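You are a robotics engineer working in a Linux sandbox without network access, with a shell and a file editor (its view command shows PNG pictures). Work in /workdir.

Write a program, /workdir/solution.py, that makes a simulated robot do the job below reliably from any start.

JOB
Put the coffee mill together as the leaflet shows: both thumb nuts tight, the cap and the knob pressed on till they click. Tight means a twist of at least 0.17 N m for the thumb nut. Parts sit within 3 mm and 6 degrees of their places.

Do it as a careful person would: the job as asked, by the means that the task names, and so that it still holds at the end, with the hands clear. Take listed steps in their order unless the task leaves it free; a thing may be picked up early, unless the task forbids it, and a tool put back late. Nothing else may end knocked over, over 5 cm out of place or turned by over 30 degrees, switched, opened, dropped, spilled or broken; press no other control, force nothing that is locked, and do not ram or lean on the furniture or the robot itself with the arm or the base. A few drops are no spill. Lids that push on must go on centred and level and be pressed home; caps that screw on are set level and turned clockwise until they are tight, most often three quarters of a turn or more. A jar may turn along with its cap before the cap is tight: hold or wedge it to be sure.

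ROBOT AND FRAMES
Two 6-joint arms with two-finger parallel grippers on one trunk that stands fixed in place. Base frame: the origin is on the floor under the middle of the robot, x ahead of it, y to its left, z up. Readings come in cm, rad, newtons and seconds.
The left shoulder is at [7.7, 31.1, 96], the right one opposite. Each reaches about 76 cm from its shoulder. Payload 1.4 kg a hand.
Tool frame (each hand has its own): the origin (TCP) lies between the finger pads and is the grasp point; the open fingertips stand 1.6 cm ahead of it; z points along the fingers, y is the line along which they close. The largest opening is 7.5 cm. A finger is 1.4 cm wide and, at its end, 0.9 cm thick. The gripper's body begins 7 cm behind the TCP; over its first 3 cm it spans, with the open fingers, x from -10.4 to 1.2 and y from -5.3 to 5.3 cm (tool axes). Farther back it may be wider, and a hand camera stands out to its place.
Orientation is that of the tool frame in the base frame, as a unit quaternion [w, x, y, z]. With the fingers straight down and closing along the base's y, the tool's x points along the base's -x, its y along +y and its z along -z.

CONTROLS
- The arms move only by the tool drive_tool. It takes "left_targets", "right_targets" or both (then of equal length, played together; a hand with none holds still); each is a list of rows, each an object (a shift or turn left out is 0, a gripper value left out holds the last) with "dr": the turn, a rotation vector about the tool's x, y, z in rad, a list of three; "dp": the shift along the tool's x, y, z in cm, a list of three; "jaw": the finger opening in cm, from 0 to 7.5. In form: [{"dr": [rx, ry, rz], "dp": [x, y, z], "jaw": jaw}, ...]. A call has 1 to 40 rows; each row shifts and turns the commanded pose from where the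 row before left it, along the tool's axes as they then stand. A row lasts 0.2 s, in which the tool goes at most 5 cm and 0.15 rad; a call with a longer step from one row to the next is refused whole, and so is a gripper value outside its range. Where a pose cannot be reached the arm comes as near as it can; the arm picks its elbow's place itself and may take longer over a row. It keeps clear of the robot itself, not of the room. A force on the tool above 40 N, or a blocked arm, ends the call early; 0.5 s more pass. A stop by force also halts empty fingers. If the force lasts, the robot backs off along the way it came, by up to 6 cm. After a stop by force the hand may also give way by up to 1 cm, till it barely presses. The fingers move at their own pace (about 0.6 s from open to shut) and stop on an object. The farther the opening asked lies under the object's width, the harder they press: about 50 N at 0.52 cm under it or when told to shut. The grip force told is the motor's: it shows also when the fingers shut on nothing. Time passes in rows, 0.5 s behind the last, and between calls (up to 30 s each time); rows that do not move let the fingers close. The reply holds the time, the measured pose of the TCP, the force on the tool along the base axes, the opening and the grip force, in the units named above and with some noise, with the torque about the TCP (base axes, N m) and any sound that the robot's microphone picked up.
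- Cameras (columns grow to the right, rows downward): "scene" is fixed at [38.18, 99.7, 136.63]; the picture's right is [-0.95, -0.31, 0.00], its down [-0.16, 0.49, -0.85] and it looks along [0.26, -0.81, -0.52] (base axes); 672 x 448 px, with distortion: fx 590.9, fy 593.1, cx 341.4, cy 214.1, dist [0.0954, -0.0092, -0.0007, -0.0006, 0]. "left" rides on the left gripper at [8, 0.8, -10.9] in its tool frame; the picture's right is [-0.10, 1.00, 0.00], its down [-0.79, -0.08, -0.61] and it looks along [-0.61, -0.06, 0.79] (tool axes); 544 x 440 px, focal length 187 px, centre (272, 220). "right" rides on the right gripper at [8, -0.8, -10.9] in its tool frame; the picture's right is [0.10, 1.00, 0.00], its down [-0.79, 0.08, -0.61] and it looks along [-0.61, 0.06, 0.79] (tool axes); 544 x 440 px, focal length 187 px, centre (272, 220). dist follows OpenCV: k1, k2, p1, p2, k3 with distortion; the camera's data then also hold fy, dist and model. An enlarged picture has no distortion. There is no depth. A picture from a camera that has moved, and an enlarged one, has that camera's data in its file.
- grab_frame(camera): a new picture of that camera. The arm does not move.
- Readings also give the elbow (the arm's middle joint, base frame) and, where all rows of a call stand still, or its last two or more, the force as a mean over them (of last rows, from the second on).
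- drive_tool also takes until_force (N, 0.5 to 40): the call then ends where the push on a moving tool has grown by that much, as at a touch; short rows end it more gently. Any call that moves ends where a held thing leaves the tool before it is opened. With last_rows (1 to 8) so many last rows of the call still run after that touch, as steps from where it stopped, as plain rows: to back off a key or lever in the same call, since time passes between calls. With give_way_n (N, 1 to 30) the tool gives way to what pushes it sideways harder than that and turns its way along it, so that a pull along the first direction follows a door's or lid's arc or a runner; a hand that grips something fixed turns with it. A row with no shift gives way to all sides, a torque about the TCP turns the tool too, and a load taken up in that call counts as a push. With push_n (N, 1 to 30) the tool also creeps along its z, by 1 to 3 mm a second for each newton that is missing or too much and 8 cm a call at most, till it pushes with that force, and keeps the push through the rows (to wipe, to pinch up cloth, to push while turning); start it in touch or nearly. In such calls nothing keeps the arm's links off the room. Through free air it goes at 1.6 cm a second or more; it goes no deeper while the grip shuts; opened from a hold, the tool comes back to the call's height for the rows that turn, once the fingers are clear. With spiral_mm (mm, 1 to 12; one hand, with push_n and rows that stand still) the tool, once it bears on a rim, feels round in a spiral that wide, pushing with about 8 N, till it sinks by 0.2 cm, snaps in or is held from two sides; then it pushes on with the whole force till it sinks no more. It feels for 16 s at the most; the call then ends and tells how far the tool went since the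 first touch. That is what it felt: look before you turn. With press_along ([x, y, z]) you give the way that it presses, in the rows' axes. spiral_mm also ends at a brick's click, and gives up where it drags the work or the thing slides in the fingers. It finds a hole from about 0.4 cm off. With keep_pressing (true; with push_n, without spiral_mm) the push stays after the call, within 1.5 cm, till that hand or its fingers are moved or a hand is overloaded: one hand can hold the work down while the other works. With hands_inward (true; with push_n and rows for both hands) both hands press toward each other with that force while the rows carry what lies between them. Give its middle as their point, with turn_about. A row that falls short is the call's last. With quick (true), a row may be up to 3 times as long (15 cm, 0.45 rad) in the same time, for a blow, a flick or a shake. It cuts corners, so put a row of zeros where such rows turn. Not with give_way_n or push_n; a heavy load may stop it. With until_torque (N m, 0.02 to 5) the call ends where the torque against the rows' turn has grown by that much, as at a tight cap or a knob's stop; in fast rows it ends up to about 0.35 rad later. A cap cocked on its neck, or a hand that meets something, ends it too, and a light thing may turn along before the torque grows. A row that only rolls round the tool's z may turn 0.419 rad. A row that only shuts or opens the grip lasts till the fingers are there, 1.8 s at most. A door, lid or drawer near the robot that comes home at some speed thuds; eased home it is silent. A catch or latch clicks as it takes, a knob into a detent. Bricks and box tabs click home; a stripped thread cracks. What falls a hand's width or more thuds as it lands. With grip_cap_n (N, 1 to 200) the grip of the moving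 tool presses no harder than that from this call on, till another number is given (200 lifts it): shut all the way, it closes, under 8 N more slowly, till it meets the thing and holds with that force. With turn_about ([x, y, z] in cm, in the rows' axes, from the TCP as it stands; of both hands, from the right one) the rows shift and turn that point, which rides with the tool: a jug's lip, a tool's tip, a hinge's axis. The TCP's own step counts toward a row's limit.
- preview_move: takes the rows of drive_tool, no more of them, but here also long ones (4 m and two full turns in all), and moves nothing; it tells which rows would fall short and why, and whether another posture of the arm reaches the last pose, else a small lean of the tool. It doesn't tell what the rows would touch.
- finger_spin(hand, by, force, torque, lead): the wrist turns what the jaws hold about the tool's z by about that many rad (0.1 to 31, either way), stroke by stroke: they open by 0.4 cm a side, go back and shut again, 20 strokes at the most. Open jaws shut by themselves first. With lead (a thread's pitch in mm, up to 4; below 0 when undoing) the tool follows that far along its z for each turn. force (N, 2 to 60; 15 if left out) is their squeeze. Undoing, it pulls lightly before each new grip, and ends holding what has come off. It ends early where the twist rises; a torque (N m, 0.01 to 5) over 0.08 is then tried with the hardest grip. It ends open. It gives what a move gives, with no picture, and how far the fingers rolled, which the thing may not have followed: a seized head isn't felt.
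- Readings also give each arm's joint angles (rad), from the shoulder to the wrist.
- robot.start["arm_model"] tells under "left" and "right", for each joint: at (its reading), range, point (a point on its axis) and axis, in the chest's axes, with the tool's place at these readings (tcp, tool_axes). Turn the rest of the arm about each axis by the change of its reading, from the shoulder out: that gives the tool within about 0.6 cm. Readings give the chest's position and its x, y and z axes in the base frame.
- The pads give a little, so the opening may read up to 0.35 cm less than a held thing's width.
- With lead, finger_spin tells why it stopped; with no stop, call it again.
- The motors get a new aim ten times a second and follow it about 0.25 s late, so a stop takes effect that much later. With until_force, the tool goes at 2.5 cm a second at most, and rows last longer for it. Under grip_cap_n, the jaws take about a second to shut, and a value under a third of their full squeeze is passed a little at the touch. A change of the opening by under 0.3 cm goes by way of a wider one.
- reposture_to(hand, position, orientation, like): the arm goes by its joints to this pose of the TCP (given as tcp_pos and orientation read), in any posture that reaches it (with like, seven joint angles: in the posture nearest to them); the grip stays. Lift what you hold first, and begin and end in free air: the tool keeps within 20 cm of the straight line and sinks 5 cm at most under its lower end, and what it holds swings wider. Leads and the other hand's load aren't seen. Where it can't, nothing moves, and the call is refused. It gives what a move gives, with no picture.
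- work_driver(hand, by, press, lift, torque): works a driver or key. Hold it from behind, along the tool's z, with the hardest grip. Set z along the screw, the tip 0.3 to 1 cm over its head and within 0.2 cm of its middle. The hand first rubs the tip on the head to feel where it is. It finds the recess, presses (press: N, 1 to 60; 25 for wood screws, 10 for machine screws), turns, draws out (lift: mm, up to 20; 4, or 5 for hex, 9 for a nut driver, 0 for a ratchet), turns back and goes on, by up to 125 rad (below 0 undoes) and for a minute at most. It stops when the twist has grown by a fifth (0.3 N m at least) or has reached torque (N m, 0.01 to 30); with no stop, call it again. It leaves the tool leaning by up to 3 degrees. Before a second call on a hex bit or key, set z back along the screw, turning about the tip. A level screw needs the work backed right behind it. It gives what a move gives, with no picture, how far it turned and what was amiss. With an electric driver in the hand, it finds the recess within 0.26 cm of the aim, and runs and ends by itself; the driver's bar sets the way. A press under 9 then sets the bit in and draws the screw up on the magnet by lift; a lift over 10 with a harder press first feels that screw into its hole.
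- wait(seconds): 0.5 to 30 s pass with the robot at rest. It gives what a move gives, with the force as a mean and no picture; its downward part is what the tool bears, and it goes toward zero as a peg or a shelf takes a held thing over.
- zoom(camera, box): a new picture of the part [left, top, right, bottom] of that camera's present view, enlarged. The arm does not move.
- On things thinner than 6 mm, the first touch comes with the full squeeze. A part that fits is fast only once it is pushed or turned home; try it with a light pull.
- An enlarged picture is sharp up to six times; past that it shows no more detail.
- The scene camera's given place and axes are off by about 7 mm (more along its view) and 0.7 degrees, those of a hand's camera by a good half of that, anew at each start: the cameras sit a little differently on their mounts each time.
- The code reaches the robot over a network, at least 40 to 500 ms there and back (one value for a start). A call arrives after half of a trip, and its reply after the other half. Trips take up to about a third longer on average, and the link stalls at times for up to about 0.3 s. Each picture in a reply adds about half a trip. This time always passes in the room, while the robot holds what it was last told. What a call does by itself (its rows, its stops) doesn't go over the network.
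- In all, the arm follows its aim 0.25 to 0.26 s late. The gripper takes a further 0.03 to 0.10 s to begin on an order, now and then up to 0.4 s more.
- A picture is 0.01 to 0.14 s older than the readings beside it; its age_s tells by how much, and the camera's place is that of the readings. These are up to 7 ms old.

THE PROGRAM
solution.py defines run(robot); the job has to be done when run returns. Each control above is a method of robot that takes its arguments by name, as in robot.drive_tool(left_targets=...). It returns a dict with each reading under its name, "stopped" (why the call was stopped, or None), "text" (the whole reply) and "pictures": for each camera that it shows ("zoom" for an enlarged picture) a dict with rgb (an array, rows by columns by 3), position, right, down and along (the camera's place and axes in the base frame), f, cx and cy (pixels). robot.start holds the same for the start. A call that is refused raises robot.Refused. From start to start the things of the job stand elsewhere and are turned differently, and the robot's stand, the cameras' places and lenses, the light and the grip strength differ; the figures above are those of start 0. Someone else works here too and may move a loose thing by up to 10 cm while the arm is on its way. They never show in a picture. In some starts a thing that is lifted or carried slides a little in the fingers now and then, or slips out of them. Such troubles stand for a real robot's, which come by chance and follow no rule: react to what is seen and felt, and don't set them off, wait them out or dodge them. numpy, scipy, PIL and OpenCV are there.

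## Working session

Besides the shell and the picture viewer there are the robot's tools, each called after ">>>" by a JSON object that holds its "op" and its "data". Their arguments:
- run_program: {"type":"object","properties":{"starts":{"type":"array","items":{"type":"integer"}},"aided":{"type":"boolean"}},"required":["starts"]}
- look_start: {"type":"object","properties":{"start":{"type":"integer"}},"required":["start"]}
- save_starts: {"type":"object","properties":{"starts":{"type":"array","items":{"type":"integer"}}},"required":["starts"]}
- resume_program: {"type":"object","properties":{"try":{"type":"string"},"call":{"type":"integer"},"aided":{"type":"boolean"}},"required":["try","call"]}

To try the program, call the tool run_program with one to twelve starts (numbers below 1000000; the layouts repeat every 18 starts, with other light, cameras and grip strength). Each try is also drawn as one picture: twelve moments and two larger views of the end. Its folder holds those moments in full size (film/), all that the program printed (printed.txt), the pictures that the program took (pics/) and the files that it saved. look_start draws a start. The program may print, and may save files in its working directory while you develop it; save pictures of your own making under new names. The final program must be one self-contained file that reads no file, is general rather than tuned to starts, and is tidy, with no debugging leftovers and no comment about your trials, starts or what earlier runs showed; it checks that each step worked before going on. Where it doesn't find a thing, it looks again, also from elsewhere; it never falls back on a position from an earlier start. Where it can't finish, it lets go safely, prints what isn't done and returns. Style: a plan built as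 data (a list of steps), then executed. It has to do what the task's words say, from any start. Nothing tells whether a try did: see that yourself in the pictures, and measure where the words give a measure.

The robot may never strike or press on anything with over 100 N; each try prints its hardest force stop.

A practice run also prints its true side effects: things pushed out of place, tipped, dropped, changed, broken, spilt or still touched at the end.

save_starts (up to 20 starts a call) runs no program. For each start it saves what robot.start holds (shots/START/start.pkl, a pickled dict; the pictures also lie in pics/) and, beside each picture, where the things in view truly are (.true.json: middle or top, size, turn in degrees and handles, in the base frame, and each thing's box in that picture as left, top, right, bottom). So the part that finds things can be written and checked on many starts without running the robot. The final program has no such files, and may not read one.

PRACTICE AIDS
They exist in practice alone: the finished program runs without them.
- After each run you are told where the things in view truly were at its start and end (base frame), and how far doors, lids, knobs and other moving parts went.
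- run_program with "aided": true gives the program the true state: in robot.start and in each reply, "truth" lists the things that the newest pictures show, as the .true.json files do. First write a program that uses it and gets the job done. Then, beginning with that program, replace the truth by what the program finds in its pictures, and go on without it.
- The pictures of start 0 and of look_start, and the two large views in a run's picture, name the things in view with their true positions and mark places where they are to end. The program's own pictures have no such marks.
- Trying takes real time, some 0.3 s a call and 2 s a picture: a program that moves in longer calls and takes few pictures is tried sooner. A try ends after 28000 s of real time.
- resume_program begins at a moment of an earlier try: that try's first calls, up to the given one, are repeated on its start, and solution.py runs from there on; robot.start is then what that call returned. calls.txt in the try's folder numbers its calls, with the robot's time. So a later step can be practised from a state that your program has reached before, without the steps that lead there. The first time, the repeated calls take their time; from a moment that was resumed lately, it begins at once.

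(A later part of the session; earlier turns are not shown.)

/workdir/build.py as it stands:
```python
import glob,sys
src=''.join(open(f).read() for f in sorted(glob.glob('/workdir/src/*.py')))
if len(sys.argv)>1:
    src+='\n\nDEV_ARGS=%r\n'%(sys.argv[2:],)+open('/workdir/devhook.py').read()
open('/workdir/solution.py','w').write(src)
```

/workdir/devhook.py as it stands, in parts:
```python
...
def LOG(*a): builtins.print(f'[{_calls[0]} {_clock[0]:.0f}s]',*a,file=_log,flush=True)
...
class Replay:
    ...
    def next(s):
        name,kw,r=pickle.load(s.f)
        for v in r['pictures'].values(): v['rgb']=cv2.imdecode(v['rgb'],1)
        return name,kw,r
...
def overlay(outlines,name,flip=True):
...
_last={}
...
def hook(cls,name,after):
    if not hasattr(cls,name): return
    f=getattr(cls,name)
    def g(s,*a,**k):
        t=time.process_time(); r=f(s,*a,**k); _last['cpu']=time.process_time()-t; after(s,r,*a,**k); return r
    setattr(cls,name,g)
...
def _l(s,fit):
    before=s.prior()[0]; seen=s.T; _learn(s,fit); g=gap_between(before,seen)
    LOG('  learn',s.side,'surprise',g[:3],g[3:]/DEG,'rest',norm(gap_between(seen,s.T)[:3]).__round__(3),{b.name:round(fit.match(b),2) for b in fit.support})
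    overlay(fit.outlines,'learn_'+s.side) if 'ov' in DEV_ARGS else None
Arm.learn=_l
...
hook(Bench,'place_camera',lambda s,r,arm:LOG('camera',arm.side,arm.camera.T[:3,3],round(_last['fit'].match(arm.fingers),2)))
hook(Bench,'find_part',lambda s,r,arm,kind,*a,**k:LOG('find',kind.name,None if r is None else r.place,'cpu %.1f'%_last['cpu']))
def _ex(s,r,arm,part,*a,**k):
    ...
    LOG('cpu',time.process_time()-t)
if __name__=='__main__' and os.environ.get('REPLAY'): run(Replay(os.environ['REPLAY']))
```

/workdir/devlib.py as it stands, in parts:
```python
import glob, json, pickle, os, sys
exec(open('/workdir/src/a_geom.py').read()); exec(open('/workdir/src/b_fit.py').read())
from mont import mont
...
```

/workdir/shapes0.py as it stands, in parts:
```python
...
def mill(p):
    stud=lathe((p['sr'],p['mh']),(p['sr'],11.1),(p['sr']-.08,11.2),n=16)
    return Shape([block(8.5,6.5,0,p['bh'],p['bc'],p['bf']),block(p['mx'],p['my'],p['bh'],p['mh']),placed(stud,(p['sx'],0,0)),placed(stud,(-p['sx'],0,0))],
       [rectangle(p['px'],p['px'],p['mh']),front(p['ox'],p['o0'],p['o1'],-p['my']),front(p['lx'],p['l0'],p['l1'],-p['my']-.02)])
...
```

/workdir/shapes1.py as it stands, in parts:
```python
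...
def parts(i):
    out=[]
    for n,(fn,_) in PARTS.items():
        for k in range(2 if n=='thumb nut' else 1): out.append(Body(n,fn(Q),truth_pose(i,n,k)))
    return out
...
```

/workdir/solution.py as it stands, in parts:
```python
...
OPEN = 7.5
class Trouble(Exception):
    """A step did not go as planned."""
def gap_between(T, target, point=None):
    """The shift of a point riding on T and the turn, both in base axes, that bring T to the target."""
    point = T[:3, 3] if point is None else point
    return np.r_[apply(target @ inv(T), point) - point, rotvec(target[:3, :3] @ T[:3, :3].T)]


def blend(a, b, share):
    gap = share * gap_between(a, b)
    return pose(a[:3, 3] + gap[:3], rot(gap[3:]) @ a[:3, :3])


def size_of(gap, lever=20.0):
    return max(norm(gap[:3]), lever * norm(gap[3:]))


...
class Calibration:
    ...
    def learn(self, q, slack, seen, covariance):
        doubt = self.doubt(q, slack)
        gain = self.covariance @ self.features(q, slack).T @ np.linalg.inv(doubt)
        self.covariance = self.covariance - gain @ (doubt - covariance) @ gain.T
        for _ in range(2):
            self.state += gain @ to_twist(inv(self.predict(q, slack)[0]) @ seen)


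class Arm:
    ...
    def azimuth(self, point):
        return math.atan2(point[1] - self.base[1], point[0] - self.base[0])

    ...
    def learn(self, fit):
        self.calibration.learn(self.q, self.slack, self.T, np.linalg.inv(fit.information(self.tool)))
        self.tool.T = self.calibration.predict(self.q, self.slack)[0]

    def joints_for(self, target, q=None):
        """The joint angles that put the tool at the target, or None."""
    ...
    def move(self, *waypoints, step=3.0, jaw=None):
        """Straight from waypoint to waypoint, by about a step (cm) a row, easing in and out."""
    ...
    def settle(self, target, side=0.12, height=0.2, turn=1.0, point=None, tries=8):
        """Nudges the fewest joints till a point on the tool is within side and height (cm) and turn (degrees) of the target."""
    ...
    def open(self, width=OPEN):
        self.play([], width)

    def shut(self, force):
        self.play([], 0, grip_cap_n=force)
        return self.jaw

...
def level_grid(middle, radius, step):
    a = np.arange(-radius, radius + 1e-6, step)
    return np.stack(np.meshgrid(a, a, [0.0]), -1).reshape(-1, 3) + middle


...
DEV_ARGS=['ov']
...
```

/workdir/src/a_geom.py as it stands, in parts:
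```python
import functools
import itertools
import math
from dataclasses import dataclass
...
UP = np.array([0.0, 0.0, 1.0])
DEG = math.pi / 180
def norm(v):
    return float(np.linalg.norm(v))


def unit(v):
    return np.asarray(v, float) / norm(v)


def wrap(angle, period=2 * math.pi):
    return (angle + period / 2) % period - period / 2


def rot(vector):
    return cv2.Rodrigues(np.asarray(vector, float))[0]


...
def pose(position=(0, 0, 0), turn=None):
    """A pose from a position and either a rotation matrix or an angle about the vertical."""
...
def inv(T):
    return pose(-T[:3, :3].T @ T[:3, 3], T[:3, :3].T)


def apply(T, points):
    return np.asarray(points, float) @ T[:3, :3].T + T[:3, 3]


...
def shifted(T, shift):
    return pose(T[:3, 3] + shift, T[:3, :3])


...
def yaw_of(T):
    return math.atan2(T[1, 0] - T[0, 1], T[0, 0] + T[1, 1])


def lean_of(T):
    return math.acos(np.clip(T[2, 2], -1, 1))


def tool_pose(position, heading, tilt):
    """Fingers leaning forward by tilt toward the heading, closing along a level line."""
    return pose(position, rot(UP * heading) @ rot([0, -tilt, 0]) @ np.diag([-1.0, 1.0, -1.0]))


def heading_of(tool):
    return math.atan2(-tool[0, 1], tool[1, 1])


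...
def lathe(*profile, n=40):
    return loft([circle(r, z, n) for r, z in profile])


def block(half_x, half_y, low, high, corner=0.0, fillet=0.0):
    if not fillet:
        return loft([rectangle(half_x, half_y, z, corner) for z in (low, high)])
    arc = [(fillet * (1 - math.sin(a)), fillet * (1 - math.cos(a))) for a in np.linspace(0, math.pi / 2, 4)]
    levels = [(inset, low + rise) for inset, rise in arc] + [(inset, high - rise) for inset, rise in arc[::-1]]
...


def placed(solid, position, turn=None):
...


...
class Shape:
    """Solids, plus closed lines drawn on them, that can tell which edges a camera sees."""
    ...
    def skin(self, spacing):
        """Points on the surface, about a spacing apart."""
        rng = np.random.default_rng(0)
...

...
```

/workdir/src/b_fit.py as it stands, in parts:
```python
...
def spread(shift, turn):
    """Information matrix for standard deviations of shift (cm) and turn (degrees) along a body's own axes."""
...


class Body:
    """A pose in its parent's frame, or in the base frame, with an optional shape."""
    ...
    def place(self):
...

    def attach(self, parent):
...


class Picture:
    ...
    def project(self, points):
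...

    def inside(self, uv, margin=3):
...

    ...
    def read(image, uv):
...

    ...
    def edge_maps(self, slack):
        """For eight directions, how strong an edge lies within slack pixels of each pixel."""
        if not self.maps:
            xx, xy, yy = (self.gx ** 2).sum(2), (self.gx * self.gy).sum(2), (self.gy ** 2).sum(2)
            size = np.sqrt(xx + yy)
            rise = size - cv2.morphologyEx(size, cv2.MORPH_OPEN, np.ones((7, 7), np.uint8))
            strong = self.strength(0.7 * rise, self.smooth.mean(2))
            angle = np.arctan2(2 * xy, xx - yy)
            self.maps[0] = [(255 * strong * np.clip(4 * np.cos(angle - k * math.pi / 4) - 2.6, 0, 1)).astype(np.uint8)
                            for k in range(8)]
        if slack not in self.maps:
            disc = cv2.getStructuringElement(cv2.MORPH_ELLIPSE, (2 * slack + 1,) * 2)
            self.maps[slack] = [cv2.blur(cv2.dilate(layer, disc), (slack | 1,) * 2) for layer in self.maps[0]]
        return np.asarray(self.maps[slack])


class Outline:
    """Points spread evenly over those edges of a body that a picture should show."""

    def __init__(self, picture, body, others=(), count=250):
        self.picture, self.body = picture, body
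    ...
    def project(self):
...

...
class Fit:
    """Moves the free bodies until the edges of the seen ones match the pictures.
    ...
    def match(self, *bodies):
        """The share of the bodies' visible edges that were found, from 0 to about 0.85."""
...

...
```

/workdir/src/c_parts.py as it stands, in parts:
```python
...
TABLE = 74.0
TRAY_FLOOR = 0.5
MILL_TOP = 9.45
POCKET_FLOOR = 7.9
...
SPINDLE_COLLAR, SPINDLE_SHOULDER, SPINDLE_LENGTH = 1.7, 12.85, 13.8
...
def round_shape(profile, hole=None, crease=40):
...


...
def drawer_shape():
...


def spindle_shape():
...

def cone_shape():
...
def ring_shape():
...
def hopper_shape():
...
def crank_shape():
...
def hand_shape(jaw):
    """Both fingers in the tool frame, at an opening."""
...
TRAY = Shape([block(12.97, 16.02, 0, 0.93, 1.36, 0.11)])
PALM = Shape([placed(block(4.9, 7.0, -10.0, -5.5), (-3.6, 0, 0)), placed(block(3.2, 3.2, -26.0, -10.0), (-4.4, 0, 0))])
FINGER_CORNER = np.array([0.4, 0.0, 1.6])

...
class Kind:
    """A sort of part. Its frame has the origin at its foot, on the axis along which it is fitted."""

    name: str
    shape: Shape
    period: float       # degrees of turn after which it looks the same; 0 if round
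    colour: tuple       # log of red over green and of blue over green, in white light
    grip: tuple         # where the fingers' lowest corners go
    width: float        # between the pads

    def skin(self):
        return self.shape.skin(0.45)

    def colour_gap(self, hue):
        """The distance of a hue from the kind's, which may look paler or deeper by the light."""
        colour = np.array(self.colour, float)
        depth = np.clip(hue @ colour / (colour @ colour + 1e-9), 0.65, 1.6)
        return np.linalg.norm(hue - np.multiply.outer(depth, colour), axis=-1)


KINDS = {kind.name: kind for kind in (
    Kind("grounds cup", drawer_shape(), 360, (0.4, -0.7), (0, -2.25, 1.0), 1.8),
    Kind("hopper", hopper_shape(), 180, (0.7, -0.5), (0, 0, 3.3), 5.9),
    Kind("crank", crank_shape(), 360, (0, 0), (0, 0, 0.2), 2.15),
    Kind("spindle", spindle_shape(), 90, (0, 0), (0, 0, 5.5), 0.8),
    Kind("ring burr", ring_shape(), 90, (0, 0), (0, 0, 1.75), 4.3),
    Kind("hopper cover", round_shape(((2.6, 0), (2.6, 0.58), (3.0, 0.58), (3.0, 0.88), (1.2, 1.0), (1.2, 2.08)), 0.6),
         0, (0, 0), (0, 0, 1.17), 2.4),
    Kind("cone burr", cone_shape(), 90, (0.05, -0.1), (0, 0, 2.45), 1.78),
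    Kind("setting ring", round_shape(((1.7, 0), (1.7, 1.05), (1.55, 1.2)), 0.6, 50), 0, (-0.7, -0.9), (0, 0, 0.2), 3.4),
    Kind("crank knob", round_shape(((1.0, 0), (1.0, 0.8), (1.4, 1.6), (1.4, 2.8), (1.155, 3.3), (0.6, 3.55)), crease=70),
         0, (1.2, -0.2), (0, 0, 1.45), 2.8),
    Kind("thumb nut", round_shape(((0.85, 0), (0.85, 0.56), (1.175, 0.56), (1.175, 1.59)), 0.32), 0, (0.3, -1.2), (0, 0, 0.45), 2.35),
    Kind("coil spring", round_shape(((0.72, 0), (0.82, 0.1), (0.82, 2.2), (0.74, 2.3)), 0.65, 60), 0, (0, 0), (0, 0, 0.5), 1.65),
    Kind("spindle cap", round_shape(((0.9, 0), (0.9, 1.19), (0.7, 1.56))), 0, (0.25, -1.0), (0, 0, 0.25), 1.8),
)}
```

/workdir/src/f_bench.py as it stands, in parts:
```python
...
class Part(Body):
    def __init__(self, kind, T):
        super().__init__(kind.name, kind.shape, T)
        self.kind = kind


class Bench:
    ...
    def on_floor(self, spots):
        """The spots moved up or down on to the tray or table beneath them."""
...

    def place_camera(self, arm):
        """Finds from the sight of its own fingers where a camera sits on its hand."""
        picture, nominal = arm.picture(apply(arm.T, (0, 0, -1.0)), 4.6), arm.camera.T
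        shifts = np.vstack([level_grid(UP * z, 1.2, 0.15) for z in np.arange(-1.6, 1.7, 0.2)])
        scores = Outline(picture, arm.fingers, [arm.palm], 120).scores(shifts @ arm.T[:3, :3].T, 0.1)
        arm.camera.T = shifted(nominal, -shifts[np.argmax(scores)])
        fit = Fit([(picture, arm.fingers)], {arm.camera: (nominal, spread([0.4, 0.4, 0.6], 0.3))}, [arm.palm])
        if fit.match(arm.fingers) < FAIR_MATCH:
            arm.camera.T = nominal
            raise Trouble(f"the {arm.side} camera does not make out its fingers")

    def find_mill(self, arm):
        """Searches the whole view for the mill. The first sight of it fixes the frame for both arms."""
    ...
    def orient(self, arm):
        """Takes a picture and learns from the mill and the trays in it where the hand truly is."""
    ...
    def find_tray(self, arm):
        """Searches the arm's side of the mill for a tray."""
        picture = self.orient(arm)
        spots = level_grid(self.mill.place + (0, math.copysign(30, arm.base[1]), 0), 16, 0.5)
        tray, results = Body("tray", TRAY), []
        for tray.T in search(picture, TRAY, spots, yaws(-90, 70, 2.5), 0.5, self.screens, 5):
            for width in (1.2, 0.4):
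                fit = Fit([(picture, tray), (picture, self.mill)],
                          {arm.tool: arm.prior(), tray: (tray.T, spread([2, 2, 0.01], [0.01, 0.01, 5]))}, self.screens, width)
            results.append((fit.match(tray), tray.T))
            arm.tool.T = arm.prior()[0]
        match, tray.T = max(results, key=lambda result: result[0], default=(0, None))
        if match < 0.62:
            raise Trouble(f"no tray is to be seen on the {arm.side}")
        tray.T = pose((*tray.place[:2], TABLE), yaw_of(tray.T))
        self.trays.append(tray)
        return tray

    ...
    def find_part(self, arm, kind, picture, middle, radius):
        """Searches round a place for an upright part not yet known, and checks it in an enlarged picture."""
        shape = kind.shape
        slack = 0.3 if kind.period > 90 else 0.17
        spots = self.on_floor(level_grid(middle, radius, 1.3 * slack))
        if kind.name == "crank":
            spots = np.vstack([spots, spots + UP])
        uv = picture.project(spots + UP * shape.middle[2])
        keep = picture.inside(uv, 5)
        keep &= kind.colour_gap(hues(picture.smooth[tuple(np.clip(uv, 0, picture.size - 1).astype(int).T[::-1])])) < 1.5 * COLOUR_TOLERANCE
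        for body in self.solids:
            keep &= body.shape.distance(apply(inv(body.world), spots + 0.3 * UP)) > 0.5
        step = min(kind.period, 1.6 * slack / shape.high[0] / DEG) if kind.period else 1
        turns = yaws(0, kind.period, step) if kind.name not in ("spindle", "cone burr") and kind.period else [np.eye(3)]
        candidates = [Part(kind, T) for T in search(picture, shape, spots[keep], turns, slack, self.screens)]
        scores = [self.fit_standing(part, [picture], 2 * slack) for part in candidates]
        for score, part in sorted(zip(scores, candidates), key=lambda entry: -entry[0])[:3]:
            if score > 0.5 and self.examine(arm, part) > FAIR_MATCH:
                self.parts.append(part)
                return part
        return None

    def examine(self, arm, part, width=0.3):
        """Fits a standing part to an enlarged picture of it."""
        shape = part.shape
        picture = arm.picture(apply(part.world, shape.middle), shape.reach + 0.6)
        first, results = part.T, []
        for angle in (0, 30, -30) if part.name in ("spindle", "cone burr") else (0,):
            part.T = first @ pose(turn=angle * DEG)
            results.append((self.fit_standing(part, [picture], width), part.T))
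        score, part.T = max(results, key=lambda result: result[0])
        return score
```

View /workdir/v/a.png

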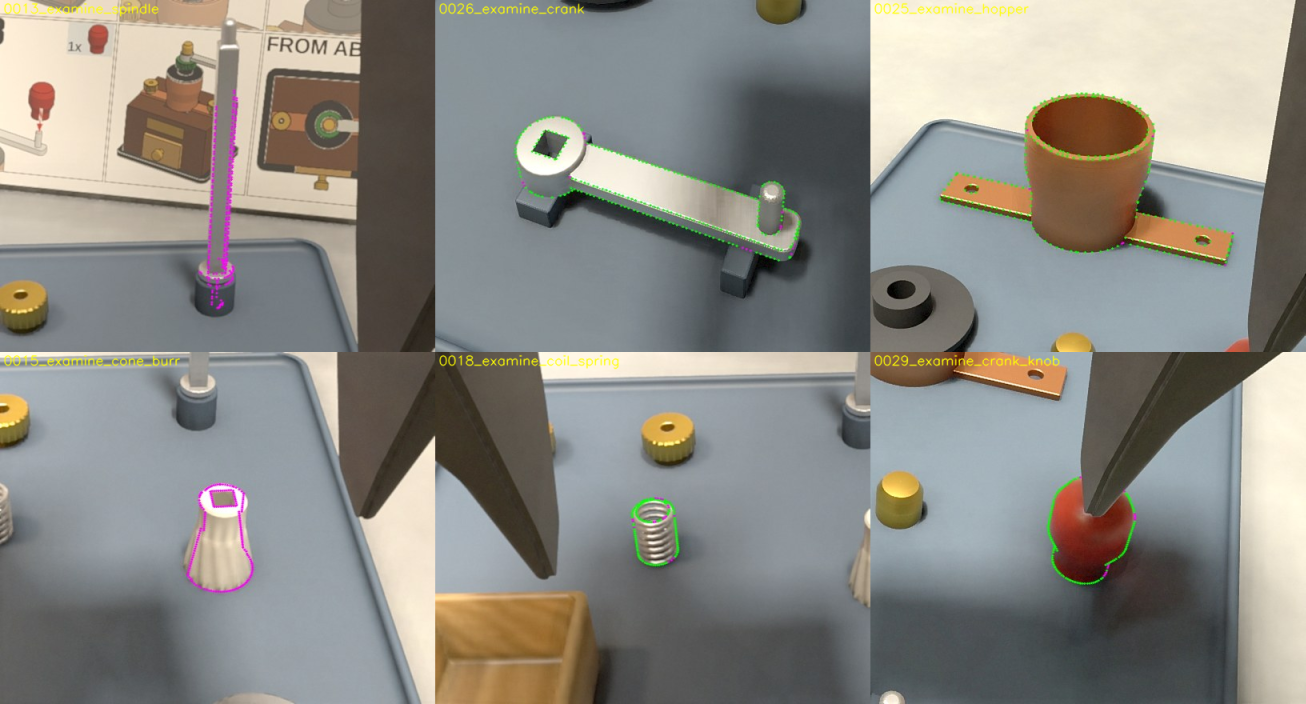

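```bash
cd /workdir && python - <<'E'
import re
p='src/c_parts.py'; s=open(p).read()
s=s.replace('''PALM = Shape([placed(block(4.9, 7.0, -10.0, -5.5), (-3.6, 0, 0)), placed(block(3.2, 3.2, -26.0, -10.0), (-4.4, 0, 0))])
''','''TRAY_WALLS = Shape([block(13, 16, 0, TRAY_FLOOR)] + [placed(block(0.4, 16, 0, 0.93), (x, 0, 0)) for x in (12.6, -12.6)]
                   + [placed(block(13, 0.4, 0, 0.93), (0, y, 0)) for y in (15.6, -15.6)])
SPINDLE_STAND = Shape([lathe((0.9, 0), (0.9, SPINDLE_COLLAR), n=24)])
CRANK_RESTS = Shape([placed(block(0.5, 1.6, -1.0, high), (x, 0, 0)) for x, high in ((0, 0), (6.5, 0.35))])
PALM = Shape([placed(block(4.9, 7.0, -10.0, -5.7), (-3.6, 0, 0)), placed(block(3.2, 3.2, -26.0, -10.0), (-4.4, 0, 0))])
HAND_BULK = Shape([placed(block(5.8, 5.4, -10.0, -6.3), (-4.6, 0, 0)), placed(block(3.6, 3.6, -27.0, -10.0), (-4.4, 0, 0)),
                   placed(block(4.2, 2.2, -14.0, -9.7), (5.4, 0, 0))])
''')
s=s[:s.index('KINDS = {')]+'''KINDS = {kind.name: kind for kind in (
    Kind("grounds cup", drawer_shape(), 360, (0.35, -0.72), (0, -2.25, 1.0), 1.8, (90,)),
    Kind("hopper", hopper_shape(), 180, (0.6, -0.6), (0, 0, 3.3), 5.9, range(0, 180, 15)),
    Kind("crank", crank_shape(), 360, (0.06, -0.12), (0, 0, 0.2), 2.15, (-28, -14, 0, 14, 28, 152, 166, 180, 194, 208)),
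    Kind("spindle", spindle_shape(), 90, (0.05, -0.1), (0, 0, 6.5), 0.8),
    Kind("ring burr", ring_shape(), 90, (0, -0.04), (0, 0, 1.9), 4.3, range(0, 90, 15)),
    Kind("hopper cover", round_shape(((2.6, 0), (2.6, 0.58), (3.0, 0.58), (3.0, 0.88), (1.2, 1.0), (1.2, 2.08)), 0.6),
         0, (0.07, -0.12), (0, 0, 1.2), 2.4),
    Kind("cone burr", cone_shape(), 90, (0.1, -0.2), (0, 0, 2.45), 1.78, range(0, 90, 15)),
    Kind("setting ring", round_shape(((1.7, 0), (1.7, 1.05), (1.55, 1.2)), 0.6, 50), 0, (-0.53, -0.92), (0, 0, 0.25), 3.4),
    Kind("crank knob", round_shape(((1.0, 0), (1.0, 0.8), (1.4, 1.6), (1.4, 2.8), (1.155, 3.3), (0.6, 3.55)), crease=70),
         0, (1.0, -0.15), (0, 0, 1.45), 2.8),
    Kind("thumb nut", round_shape(((0.85, 0), (0.85, 0.56), (1.175, 0.56), (1.175, 1.59)), 0.32),
         0, (0.14, -0.7), (0, 0, 0.5), 2.35, count=2),
    Kind("coil spring", round_shape(((0.72, 0), (0.82, 0.1), (0.82, 2.2), (0.74, 2.3)), 0.65, 60),
         0, (0.07, -0.1), (0, 0, 0.5), 1.65),
    Kind("spindle cap", round_shape(((0.9, 0), (0.9, 1.19), (0.7, 1.56))), 0, (0.15, -0.75), (0, 0, 0.3), 1.8),
)}
'''
s=s.replace('''    width: float        # between the pads
''','''    width: float        # between the pads
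    headings: tuple = (0,)      # degrees, from which the hand may take it
    count: int = 1
''')
s=s.replace('''    def colour_gap(self, hue):''','''    def hold(self, heading, tilt):
        """The tool's pose, in the part's frame, that grips it."""
        T = tool_pose((0, 0, 0), heading, tilt)
        return shifted(T, self.grip - rot(UP * heading) @ [0.15, 0, 0] - apply(T, FINGER_CORNER))

    def twins(self, T):
        """The poses that look the same as T."""
        return [T @ pose(turn=angle * DEG) for angle in range(0, 360, self.period or 15)]

    def colour_gap(self, hue):''').replace("period: float       #","period: int         #")
open(p,'w').write(s)

p='src/f_bench.py'; s=open(p).read()
s=re.sub(r'SPINDLE_STAND = .*\nCRANK_RESTS = .*\n','',s)
s=s.replace('''        self.kind = kind

''','''        self.kind, self.fitted = kind, False

''')
s=s.replace('''        step = min(kind.period, 1.6 * slack / shape.high[0] / DEG) if kind.period else 1
''','''        step = min(kind.period, 1.6 * slack / shape.reach / DEG) if kind.period else 1
''')
s=s.replace('''        for body in self.solids:
            keep &= body.shape''','''        keep &= picture.near_edge(uv, 0.6 * min(shape.high - shape.low) * picture.f / norm(middle - picture.camera.place))
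        for body in self.solids:
            keep &= body.shape''')
s=s.replace('''                self.parts.append(part)
                return part
        return None
''','''                self.add(part)
                return part
        return None

    def add(self, part):
        """Notes a part, and with the first sight of the spindle or the crank what it rests on."""
        self.parts.append(part)
        shape = {"spindle": SPINDLE_STAND, "crank": CRANK_RESTS}.get(part.name)
        if shape and not any(stand.shape is shape for stand in self.stands):
            self.stands.append(Body("stand", shape, part.T))
''')
s=s.replace('''        spots = level_grid(self.mill.place + (0, math.copysign(30, arm.base[1]), 0), 16, 0.5)
''','''        spots = level_grid(self.beside_mill(arm), 12, 0.5)
        spots = spots[picture.inside(picture.project(spots), 80)]
''')
s=s.replace('''    def place_camera(self, arm):''','''    def beside_mill(self, arm):
        return self.mill.place + (0, math.copysign(27, arm.base[1]), 0)

    def place_camera(self, arm):''')
open(p,'w').write(s)

p='src/b_fit.py'; s=open(p).read()
s=s.replace('''        return np.asarray(self.maps[slack])
''','''        return np.asarray(self.maps[slack])

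    def near_edge(self, uv, radius):
        """Which of the pixels have a clear edge within the radius."""
        distance = cv2.distanceTransform((self.edge_maps(1).max(0) < 150).astype(np.uint8), cv2.DIST_L2, 3)
        return self.read(distance, uv[None, :, :].reshape(1, -1, 2))[0] < radius
''').replace("self.read(distance, uv[None, :, :].reshape(1, -1, 2))[0] < radius","distance[tuple(np.clip(uv, 0, self.size - 1).astype(int).T[::-1])] < radius")
open(p,'w').write(s)
p='src/a_geom.py'; s=open(p).read()
s=s.replace("import functools\n","import functools\nimport heapq\n")
open(p,'w').write(s)
E
cat > src/g_room.py <<'E'


# ---------------------------------------------------------------- keeping clear of things

TILTS = np.arange(20, 51, 5) * DEG


@functools.lru_cache(maxsize=None)
def hand_points(jaw):
    return np.vstack([hand_shape(jaw).skin(0.5), HAND_BULK.skin(1.3)])


def backed(tool, distance):
    return tool @ pose((0, 0, -distance))


def between(a, b, spacing):
    count = int(size_of(gap_between(a, b)) / spacing) + 1
    return [blend(a, b, (k + 1) / count) for k in range(count)]


@dataclass
class Grasp:
    """A way to take a part from one pose to another."""

    arm: Arm
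    score: float
    hold: np.ndarray    # the tool in the part's frame
    source: np.ndarray  # the part's poses, of all that look the same
    goal: np.ndarray


class Planner(Bench):
    """Chooses grasps and ways for the hands."""

    def obstacles(self, *skipped):
        walls = [Body("tray", TRAY_WALLS, tray.T) for tray in self.trays]
        return [body for body in self.solids + walls if body not in skipped]

    @staticmethod
    def room(points, poses, obstacles):
        """For the table and each obstacle, and for each pose, how far the points stay from it, up to 3 cm."""
        cloud = np.stack([apply(T, points) for T in poses])
        low, high = cloud.min(1), cloud.max(1)
        room = np.full((len(obstacles) + 1, len(poses)), 3.0)
        room[-1] = np.minimum(low[:, 2] - TABLE, 3)
        for row, body in zip(room, obstacles):
            corners = apply(body.world, list(itertools.product(*zip(body.shape.low, body.shape.high))))
            near, far, back = corners.min(0) - 3, corners.max(0) + 3, inv(body.world)
            for k in np.flatnonzero((high > near).all(1) & (low < far).all(1)):
                close = cloud[k][((cloud[k] > near) & (cloud[k] < far)).all(1)]
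                row[k] = body.shape.distance(apply(back, close)).min(initial=3.0)
        return room

    def comfort(self, arm, poses, jaw, obstacles):
        """How well the arm can work at all of these tool poses; -inf if it cannot."""
        aside = wrap(heading_of(poses[0]) - arm.azimuth(poses[0][:3, 3]))
        q, ease = None, 0.45
        for T in poses:
            q = arm.joints_for(T, q) if abs(aside) < 85 * DEG else None
            if q is None:
                return -math.inf
            ease = min(ease, arm.linkage.ease(q))
        room = self.room(hand_points(round(min(jaw, OPEN), 1)), poses, obstacles).min(1)
        if room.min() < 0.1 or ease < 0.08:
            return -math.inf
        return 3 * ease - 0.4 * aside ** 2 - (np.maximum(1.2 - room, 0) ** 2).sum()

    def ways_to_hold(self, arm, part, T, lift):
        """For each way of holding a part that is at T and comes or goes by lift: the comfort and the best pose like T."""
        kind, obstacles, ways = part.kind, self.obstacles(part), {}
        for heading, tilt in itertools.product(kind.headings, TILTS):
            hold = kind.hold(heading * DEG, tilt)
            options = [(self.comfort(arm, [twin @ hold, shifted(twin @ hold, lift), backed(twin @ hold, 4)], kind.width + 2, obstacles),
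                        twin) for twin in kind.twins(T)]
            best = max(options, key=lambda option: option[0])
            if best[0] > -math.inf:
                ways[heading, tilt] = best
        return ways

    @staticmethod
    def best_grasp(arm, kind, sources, goals):
        grasps = [Grasp(arm, sources[way][0] + goals[way][0] - 3 * (way[1] - 33 * DEG) ** 2, kind.hold(way[0] * DEG, way[1]),
                        sources[way][1], goals[way][1]) for way in sources if way in goals]
        return max(grasps, key=lambda grasp: grasp.score, default=None)

    def free_spots(self, part):
        """Places on the trays with room for the part and a hand, those that suit both arms first."""
        spots = np.vstack([apply(tray.T, level_grid(UP * TRAY_FLOOR, 15, 1.5)) for tray in self.trays])
        size = min(part.shape.reach, 4.0)
        room = np.min([(TRAY.high - np.abs(apply(inv(tray.T), spots)))[:, :2].min(1) * 0 + 99 for tray in self.trays]
                      + [body.shape.distance(apply(inv(body.world), spots)) - 3 for body in self.solids if body is not part], axis=0)
        inner = np.max([(TRAY.high - np.abs(apply(inv(tray.T), spots)))[:, :2].min(1) - 1.5 for tray in self.trays], axis=0)
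        spots = spots[np.minimum(room, inner) > size]
        far = np.max([np.linalg.norm((spots - arm.base)[:, :2], axis=1) for arm in self.arms], axis=0)
        chosen = []
        for spot in spots[np.argsort(far)]:
            if all(norm(spot - other) > 3.5 for other in chosen):
                chosen.append(spot)
        return chosen

    def route(self, arm, goal, jaw):
        """Waypoints that take the hand and its load to the goal, with more room the farther they are from both ends."""
        points, other = hand_points(round(jaw, 1)), arm.other
        if arm.held:
            points = np.vstack([points, apply(arm.held.T, arm.held.kind.skin)])
        obstacles = self.obstacles(arm.held) + [other.fingers, Body("hand", HAND_BULK, other.T)]
        ends = [(T[:3, 3], self.room(points, [T], obstacles).min()) for T in (arm.T, goal)]

        def passable(poses):
            places = np.array([T[:3, 3] for T in poses])
            wanted = np.min([room - 0.1 + 0.3 * np.linalg.norm(places - end, axis=1) for end, room in ends], axis=0)
            if (self.room(points, poses, obstacles).min(0) < np.minimum(wanted, 2.5)).any():
                return False
            q = None
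            return all((q := arm.joints_for(T, q)) is not None for T in poses[::-4])

        nodes = [arm.T, goal]
        for T, rise, pull in itertools.product((arm.T, goal), (0, 4, 9, 15, 22), (0, 7, 15)):
            node = shifted(T, rise * UP + pull * unit((arm.base - T[:3, 3]) * [1, 1, 0]))
            if (rise or pull) and passable([node]):
                nodes.append(node)
        length = np.array([[size_of(gap_between(a, b)) for b in nodes] for a in nodes])
        heap, reached = [(0.0, 0.0, [0])], set()
        while heap:
            _, cost, path = heapq.heappop(heap)
            last = path[-1]
            if last in reached or (len(path) > 1 and not passable(between(nodes[path[-2]], nodes[last], 1.5))):
                continue
            if last == 1:
                return [nodes[k] for k in path[1:]]
            reached.add(last)
            for k in set(range(len(nodes))) - reached:
                total = cost + length[last, k] + 4
                heapq.heappush(heap, (total + length[k, 1] + 4 * (k != 1), total, path + [k]))
        raise Trouble(f"the {arm.side} hand finds no free way")

    def travel(self, arm, goal, jaw=None):
        arm.move(*self.route(arm, goal, max(arm.jaw, jaw or 0)), jaw=jaw)

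    @staticmethod
    def viewpoint(arm, middle, heading, distance, height, tilt):
        """The tool pose that has the camera at a level distance from a place and a height over the table."""
        T = tool_pose((0, 0, 0), heading, tilt * DEG)
        eye = np.r_[middle[:2] - distance * np.array([math.cos(heading), math.sin(heading)]), TABLE + height]
        return shifted(T, eye - apply(T, arm.camera.T[:3, 3]))

    def rest(self, arm):
        """Takes a hand out of the way, to its own side."""
        goal = tool_pose((30, 1.4 * arm.base[1], 100), 0, 20 * DEG)
        if size_of(gap_between(arm.T, goal)) > 4:
            self.travel(arm, goal)

    def make_way(self, arm, place):
        """Rests the other hand if this one is to work on its side of the mill."""
        if (place[1] - self.mill.place[1]) * np.sign(arm.base[1]) < -9 or norm(place - arm.other.T[:3, 3]) < 16:
            self.rest(arm.other)

    def watch(self, arm):
        """Puts a hand where its camera sees the top of the mill from the side."""
        side, middle = np.sign(arm.base[1]), self.mill.place
        options = [self.viewpoint(arm, middle, arm.azimuth(middle) - side * aside * DEG, 35, 27, 40) for aside in (25, 15, 5, -5)]
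        goal = next((T for T in options if self.comfort(arm, [T], OPEN, self.obstacles()) > -1), None)
        if goal is not None and size_of(gap_between(arm.T, goal)) > 4:
            self.travel(arm, goal, OPEN)
            self.orient(arm)
            arm.learn(Fit([(arm.picture(middle + 6 * UP, 10), self.mill)], {arm.tool: arm.prior()}, self.screens))
E
python - <<'E'
p='/workdir/src/g_room.py'; s=open(p).read()
s=s.replace('''np.min([(TRAY.high - np.abs(apply(inv(tray.T), spots)))[:, :2].min(1) * 0 + 99 for tray in self.trays]
                      + [body''','np.min([body')
open(p,'w').write(s)
E
cat > src/h_scout.py <<'E'


# ---------------------------------------------------------------- looking round

class Scout(Planner):
    """Takes the cameras to where they can find things."""

    def get_bearings(self):
        """Finds the cameras on the hands, then the mill and a tray on each side of it."""
        for arm in self.arms:
            side = np.sign(arm.base[1])
            views = [tool_pose((x, side * y, 101), -side * heading * DEG, tilt * DEG)
                     for x, y, heading, tilt in ((36, 22, 15, 25), (32, 26, 30, 32), (33, 15, 0, 32), (38, 32, 45, 25))]
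            self.try_views(arm, views, lambda: (self.place_camera(arm), self.find_mill(arm)))
        for arm in self.arms:
            middle = self.beside_mill(arm)
            views = [self.viewpoint(arm, middle, arm.azimuth(middle) + aside * DEG, distance, 32, 30)
                     for aside, distance in ((0, 30), (25, 32), (-25, 32), (0, 24))]
            self.try_views(arm, views, lambda: self.find_tray(arm))
            self.look_over(arm, self.trays[-1].place, 0)

    def try_views(self, arm, views, action):
        for attempt, view in enumerate(views, 1):
            try:
                self.travel(arm, view, OPEN)
                return action()
            except Trouble:
                if attempt == len(views):
                    raise

    def missing(self):
        return [kind for kind in KINDS.values() for _ in range(kind.count - sum(part.kind is kind for part in self.parts))]

    def look_over(self, arm, middle, aside):
        """Searches the bench round a place for the parts whose places are not known."""
        view = self.viewpoint(arm, middle, arm.azimuth(middle) + aside * DEG, 28, 31, 30)
        if size_of(gap_between(arm.T, view)) > 6:
            self.travel(arm, view, OPEN)
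        self.orient(arm)
        picture = arm.picture(middle + 3 * UP, 17)
        for kind in self.missing():
            self.find_part(arm, kind, picture, middle, 17)

    def find(self, kind):
        """A loose part of the kind, looked for from more and more places if none is known."""
        places = [(arm, tray.place, aside) for aside in (0, 25, -25) for arm, tray in zip(self.arms, self.trays)]
        places += [(arm, self.mill.place + (ahead, math.copysign(out, arm.base[1]), 0), 0)
                   for ahead, out in ((-10, 8), (-8, 40), (10, 12)) for arm in self.arms]
        for arm, middle, aside in places + [(None, None, None)]:
            part = next((part for part in self.parts if part.kind is kind and not part.fitted), None)
            if part:
                return part
            if arm is None:
                raise Trouble(f"the {kind.name} is nowhere to be seen")
            try:
                self.make_way(arm, middle)
                self.look_over(arm, middle, aside)
            except Trouble:
                continue
E
cat > src/i_hands.py <<'E'


# ---------------------------------------------------------------- handling parts

GRIP_FORCE = 40


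def carrying(arm, T):
    """The tool pose that has the held part at T."""
    return T @ inv(arm.held.T)


class Handler(Scout):
    """Picks parts up, keeps track of them in the fingers and puts them down."""

    def pick(self, part, grasp, lift):
        arm, kind = grasp.arm, part.kind
        part.T = grasp.source
        jaw = min(kind.width + 2.6, OPEN)
        self.make_way(arm, part.place)
        self.travel(arm, shifted(backed(part.T @ grasp.hold, 4.5), 1.5 * UP), OPEN)
        self.orient(arm)
        if self.examine(arm, part, 0.6) < 0.5:
            self.parts.remove(part)
            raise Trouble(f"the {kind.name} is not where it was")
        target = part.T @ grasp.hold
        arm.move(shifted(backed(target, 1.5), 0.5 * UP), jaw=jaw, step=2)
        arm.move(shifted(target, 0.1 * UP), step=0.7)
        arm.settle(target, side=0.2, height=0.13, turn=1.5, point=apply(target, FINGER_CORNER))
        width = arm.shut(GRIP_FORCE)
        if not -0.6 < width - kind.width < 0.35:
            arm.open(jaw)
            arm.move(shifted(backed(arm.T, 4), 2 * UP))
            raise Trouble(f"the fingers did not get hold of the {kind.name}")
        part.attach(arm.tool)
        arm.held = part
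        middle = apply(part.T, kind.grip)
        part.T = shifted(part.T, (0, -middle[1], 0))
        arm.move(shifted(arm.T, lift), step=1.2)
        self.inspect(arm)

    @staticmethod
    def in_hand(part, slide):
        """What is known of a held part: the pads centre it and keep it parallel, but it may slide and swing between them."""
        about = part.T @ pose(part.kind.grip)
        to_tool = np.kron(np.eye(2), part.T[:3, :3])
        to_tool[:3, 3:] = np.cross(np.eye(3), about[:3, 3] - part.T[:3, 3]).T @ part.T[:3, :3] * -1
        return part.T, to_tool.T @ spread([slide, 0.06, slide], [2, 10 * slide, 2]) @ to_tool

    def inspect(self, arm):
        """Finds from an enlarged picture how the part sits in the fingers."""
        part = arm.held
        picture = arm.picture(apply(part.world, part.shape.middle), part.shape.reach + 0.4)
        prior = self.in_hand(part, 0.25)
        fit = Fit([(picture, part)], {part: prior}, self.screens, 0.35)
        return fit.match(part)

    def release(self, arm):
        part = arm.held
        arm.open(min(part.kind.width + 1.4, OPEN))
        part.attach(None)
        arm.held = None
        arm.move(backed(arm.T, 1.5), step=0.8)
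        arm.move(shifted(backed(arm.T, 2.5), UP), jaw=OPEN)

    def put_down(self, arm, T):
        self.make_way(arm, T[:3, 3])
        self.travel(arm, carrying(arm, shifted(T, 2.5 * UP)))
        self.orient(arm)
        self.inspect(arm)
        arm.move(carrying(arm, shifted(T, 0.4 * UP)), step=1)
        arm.settle(carrying(arm, shifted(T, 0.4 * UP)), side=0.5, height=0.4, turn=1.5)
        arm.move(carrying(arm, shifted(T, -0.3 * UP)), step=0.3)
        part = arm.held
        self.release(arm)
        part.T = pose(self.on_floor(part.place)[0], yaw_of(part.T))
        self.orient(arm)
        self.examine(arm, part, 0.5)

    def fetch(self, kind, seat, way_out):
        """Gets a part into a hand that can also take it to its seat, by way of a nearer spot if need be."""
        part = self.find(kind)
        lift = UP * (3.0 if kind.name == "spindle" else 2.0)
        sources = {arm: self.ways_to_hold(arm, part, part.T, lift) for arm in self.arms}
        goals = {arm: self.ways_to_hold(arm, part, seat, way_out) for arm in self.arms}
        grasps = [grasp for arm in self.arms if (grasp := self.best_grasp(arm, kind, sources[arm], goals[arm]))]
        if not grasps:
            first, second = self.relay(part, sources, goals, lift)
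            self.pick(part, first, lift)
            self.put_down(first.arm, first.goal)
            self.rest(first.arm)
            grasps = [self.best_grasp(second, kind, self.ways_to_hold(second, part, part.T, lift), goals[second])]
        grasp = max(grasps, key=lambda grasp: grasp.score)
        self.pick(part, grasp, lift)
        return grasp

    def relay(self, part, sources, goals, lift):
        """A grasp that moves the part to a spot from which an arm can take it on, and that arm."""
        kind = part.kind
        for spot in self.free_spots(part)[:8]:
            for turn in (0, 45, 90, 135) if kind.period > 90 else (0,):
                T = pose(spot, yaw_of(part.T) + turn * DEG)
                if self.room(kind.skin, [shifted(T, 0.2 * UP)], self.obstacles(part)).min() < 0.15:
                    continue
                ways = {arm: self.ways_to_hold(arm, part, T, lift) for arm in self.arms}
                for first, second in itertools.product(self.arms, repeat=2):
                    grasp = self.best_grasp(first, kind, sources[first], ways[first])
                    if grasp and self.best_grasp(second, kind, ways[second], goals[second]):
                        return grasp, second
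        raise Trouble(f"no hand can take the {kind.name} to its place")
E
cat > src/j_fit.py <<'E'


# ---------------------------------------------------------------- putting the mill together

@dataclass(frozen=True)
class Step:
    """One picture of the leaflet. Distances are in cm along the way in, counted back from the seat."""

    part: str
    guide: str              # the thing in whose frame the seat is given
    seat: tuple
    clear: float            # from here on the part touches nothing
    mouth: float            # here the close fit begins
    finish: str = "rest"    # rest, screw or click
    way: tuple = (0, 0, -1)


class Assembler(Handler):
    """Fits the parts."""

    def guide(self, step):
        return next(body for body in self.solids if body.name == step.guide)

    def sight(self, arm, step, point):
        """Measures with both cameras where the held part is, and the thing that it goes on."""
        part, guide = arm.held, self.guide(step)
        fitted = [body for body in self.parts if body.fitted]
        radius = max(3.2, 1.1 * part.shape.reach * (part.name != "spindle"))
        wide, close = arm.picture(), [hand.picture(point, radius + 1.5 * (hand is not arm)) for hand in self.arms]
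        views = [(wide, self.mill), (wide, part)] + [(picture, body) for picture in close for body in {part, guide, self.mill}]
        priors = {hand.tool: hand.prior() for hand in self.arms}
        priors[part] = self.in_hand(part, 0.15)
        if guide is not self.mill:
            views.append((wide, guide))
            priors[guide] = guide.T, spread(0.05, [1, 1, 3])
        fit = Fit(views, priors, self.screens, 0.45)
        for hand in self.arms:
            hand.learn(fit)
        return fit

    def install(self, step):
        kind, guide = KINDS[step.part], self.guide(step)
        way = self.mill.T[:3, :3] @ step.way
        grasp = self.fetch(kind, guide.world @ pose(step.seat), -way * (step.clear + 2))
        arm, part = grasp.arm, grasp.arm.held
        seat = inv(guide.world) @ grasp.goal

        def at(distance):
            return guide.world @ shifted(seat, -distance * np.array(step.way))

        def nose():
            return apply(part.world, (0, 8.6, 1.8) if step.part == "grounds cup" else (0, 0, 0))

        self.watch(arm.other)
        self.travel(arm, carrying(arm, at(step.clear + 2)))
        self.orient(arm)
        self.sight(arm, step, nose() + way)
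        if step.clear > step.mouth:
            arm.settle(carrying(arm, at(step.clear + 1)), 0.3, 0.5, 1.0, nose())
            arm.move(carrying(arm, at(step.mouth + 3)), step=1.5)
            arm.settle(carrying(arm, at(step.mouth + 2.5)), 0.15, 0.5, 1.0, nose())
        arm.move(carrying(arm, at(step.mouth + 0.4)), step=0.6)
        for attempt in range(4):
            self.sight(arm, step, nose())
            arm.settle(carrying(arm, at(step.mouth + 0.3)), 0.07, 0.2, 1.0, nose())
            left = self.feed(arm, at, way, max(step.mouth - 1.5, -0.4))
            if left < max(step.mouth - 1.1, 0.4) or step.finish != "rest":
                break
            arm.move(carrying(arm, at(step.mouth + 0.4)), step=0.6)
        else:
            raise Trouble(f"the {kind.name} does not go in")
        left = self.feed(arm, at, way, -0.5)
        if step.finish != "rest":
            return getattr(self, step.finish)(arm, step, at)
        self.sight(arm, step, part.place + UP)
        self.release(arm)
        part.fitted = True
        self.check(arm, part, at(0))

    def feed(self, arm, at, way, until):
        """Moves the held part in, leg by leg, till it is there or held up; tells how far from its seat it is."""
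        def left():
            return float((at(0)[:3, 3] - arm.held.place) @ way)

        while left() > until + 0.15:
            before = left()
            goal = max(until, before - 1.5)
            arm.move(carrying(arm, at(goal)), step=0.45)
            if left() > goal + 0.5 or before - left() < 0.1:
                break
        return left()

    def check(self, arm, part, seat):
        """Measures how a part that has been let go sits."""
        self.orient(arm)
        pictures = [hand.picture(apply(part.world, part.shape.middle), part.shape.reach + 1) for hand in self.arms]
        fit = Fit([(picture, part) for picture in pictures], {part: (part.T, spread(0.3, 3))}, self.screens, 0.4)
        return gap_between(part.T, seat)
E
cat > src/z_run.py <<'E'


PLAN = [
    Step("grounds cup", "mill", (0, -5.5, 1.35), clear=8.6, mouth=8.6, way=(0, 1, 0)),
    Step("spindle", "mill", (0, 0, 6.2), clear=3.3, mouth=1.7),
    Step("cone burr", "spindle", (0, 0, 2.12), clear=11.7, mouth=11.7),
    Step("ring burr", "mill", (0, 0, POCKET_FLOOR), clear=12.1, mouth=1.55),
    Step("coil spring", "spindle", (0, 0, 5.7), clear=8.1, mouth=8.1),
    Step("hopper", "mill", (0, 0, MILL_TOP), clear=10.6, mouth=1.8),
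]


def run(robot):
    bench = Assembler(robot)
    bench.get_bearings()
    for step in PLAN:
        bench.install(step)
E
cat > devmore.py <<'E'
import types,io
def G(g): return np.r_[g[:3],g[3:]/DEG]
def _mod():
    m=types.ModuleType(__name__); m.__dict__.update(globals()); sys.modules[__name__]=m
_named={**{'k'+k:v for k,v in KINDS.items()},**{'s'+k:v.shape for k,v in KINDS.items()},**{k:v for k,v in globals().items() if isinstance(v,Shape)}}
class _P(pickle.Pickler):
    def persistent_id(s,o):
        if isinstance(o,Proxy): return 'robot'
        if isinstance(o,(Shape,Kind)): return next((k for k,v in _named.items() if v is o),None)
def save_state(bench,name):
    if __name__!='__main__': _mod()
    os.makedirs('st',exist_ok=True)
    with open(f'st/{_calls[0]}.pkl','wb') as f: _P(f).dump(bench)
    LOG('STATE',name,_calls[0])
def load_state(path,robot=None):
    class U(pickle.Unpickler):
        def persistent_load(s,k): return robot if k=='robot' else _named[k]
        def find_class(s,m,n): return globals()[n] if n in globals() and m in('<run_path>','__main__','solution') else super().find_class(m,n)
    return U(open(path,'rb')).load()
def before(cls,name,f0):
    if not hasattr(cls,name): return
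    f=getattr(cls,name)
    def g(s,*a,**k): f0(s,*a,**k); return f(s,*a,**k)
    setattr(cls,name,g)
def _pre(s,step): s.dev_step=PLAN.index(step); save_state(s,step.part); LOG('=== STEP',step.part)
before(Assembler,'install',_pre)
before(Handler,'pick',lambda s,part,g,lift:LOG('pick',part.name,g.arm.side,'score %.2f'%g.score,'tilt %.0f'%(180-lean_of(g.hold)/DEG),'heads',np.array([heading_of(g.source@g.hold),heading_of(g.goal@g.hold)])/DEG))
hook(Planner,'route',lambda s,r,arm,*a:LOG(' route',arm.side,[T[:3,3].round().tolist() for T in r],'cpu %.1f'%_last['cpu']))
def inhand(arm):
    p=arm.held; T=inv(pose(arm.T[:3,3],heading_of(arm.T)))@p.world; c=apply(inv(pose(arm.T[:3,3],heading_of(arm.T))),apply(arm.T,FINGER_CORNER))
    return np.r_[apply(T,p.kind.grip)-c,T[:2,2]/DEG,yaw_of(T)/DEG]
def _ins(s,r,arm,*a,**k): LOG('  inspect',r,'inhand',inhand(arm)); overlay(_last['fit'].outlines,'inspect')
hook(Handler,'inspect',_ins)
def inmill(s,T): T=inv(s.mill.T)@T; return np.r_[T[:3,3],T[:2,2]/DEG,yaw_of(T)/DEG]
def _si(s,r,arm,step,*a,**k):
    f=_last['fit']; LOG('  sight',{b.name:[round(float(t.mean()),2) for t in v] for b,v in f.support.items()},'inhand',inhand(arm),'part',inmill(s,arm.held.world),'guide',inmill(s,s.guide(step).world)); overlay(f.outlines,'sight')
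hook(Assembler,'sight',_si)
hook(Assembler,'feed',lambda s,r,arm,*a,**k:LOG('  feed',r,inmill(s,arm.held.world)))
def _ch(s,r,arm,part,*a,**k): LOG('CHECK',part.name,round(_last['fit'].match(part),2),inmill(s,part.world)); overlay(_last['fit'].outlines,'check')
hook(Assembler,'check',_ch)
_state=[a for a in DEV_ARGS if a.endswith('.pkl')]
if _state:
    def run(robot):
        bench=load_state(_state[0],robot); _calls[0]=int(os.path.basename(_state[0])[:-4])
        for step in PLAN[bench.dev_step:]: bench.install(step)
E
sed -i "s/^    overlay(fit.outlines,'learn_'+s.side) if 'ov' in DEV_ARGS else None/    overlay(fit.outlines,'learn_'+s.side) if 'ovl' in DEV_ARGS else None/" devhook.py
python build.py dev && cd /tmp && python -c "import runpy; runpy.run_path('/workdir/solution.py')" && echo ok
```

```text
ok
```

```bash
cd /workdir && python - <<'E'
p='src/i_hands.py'; s=open(p).read()
s=s.replace(".T @ part.T[:3, :3] * -1",".T @ part.T[:3, :3]")
open(p,'w').write(s)
p='src/f_bench.py'; s=open(p).read()
s=s.replace('''        score, part.T = max(results, key=lambda result: result[0])
        return score''','''        score, T = max(results, key=lambda result: result[0])
        part.T = min(part.kind.twins(T), key=lambda twin: abs(wrap(yaw_of(twin) - yaw_of(first))))
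        return score''')
open(p,'w').write(s)
E
python build.py dev
```

```text
(no output)
```

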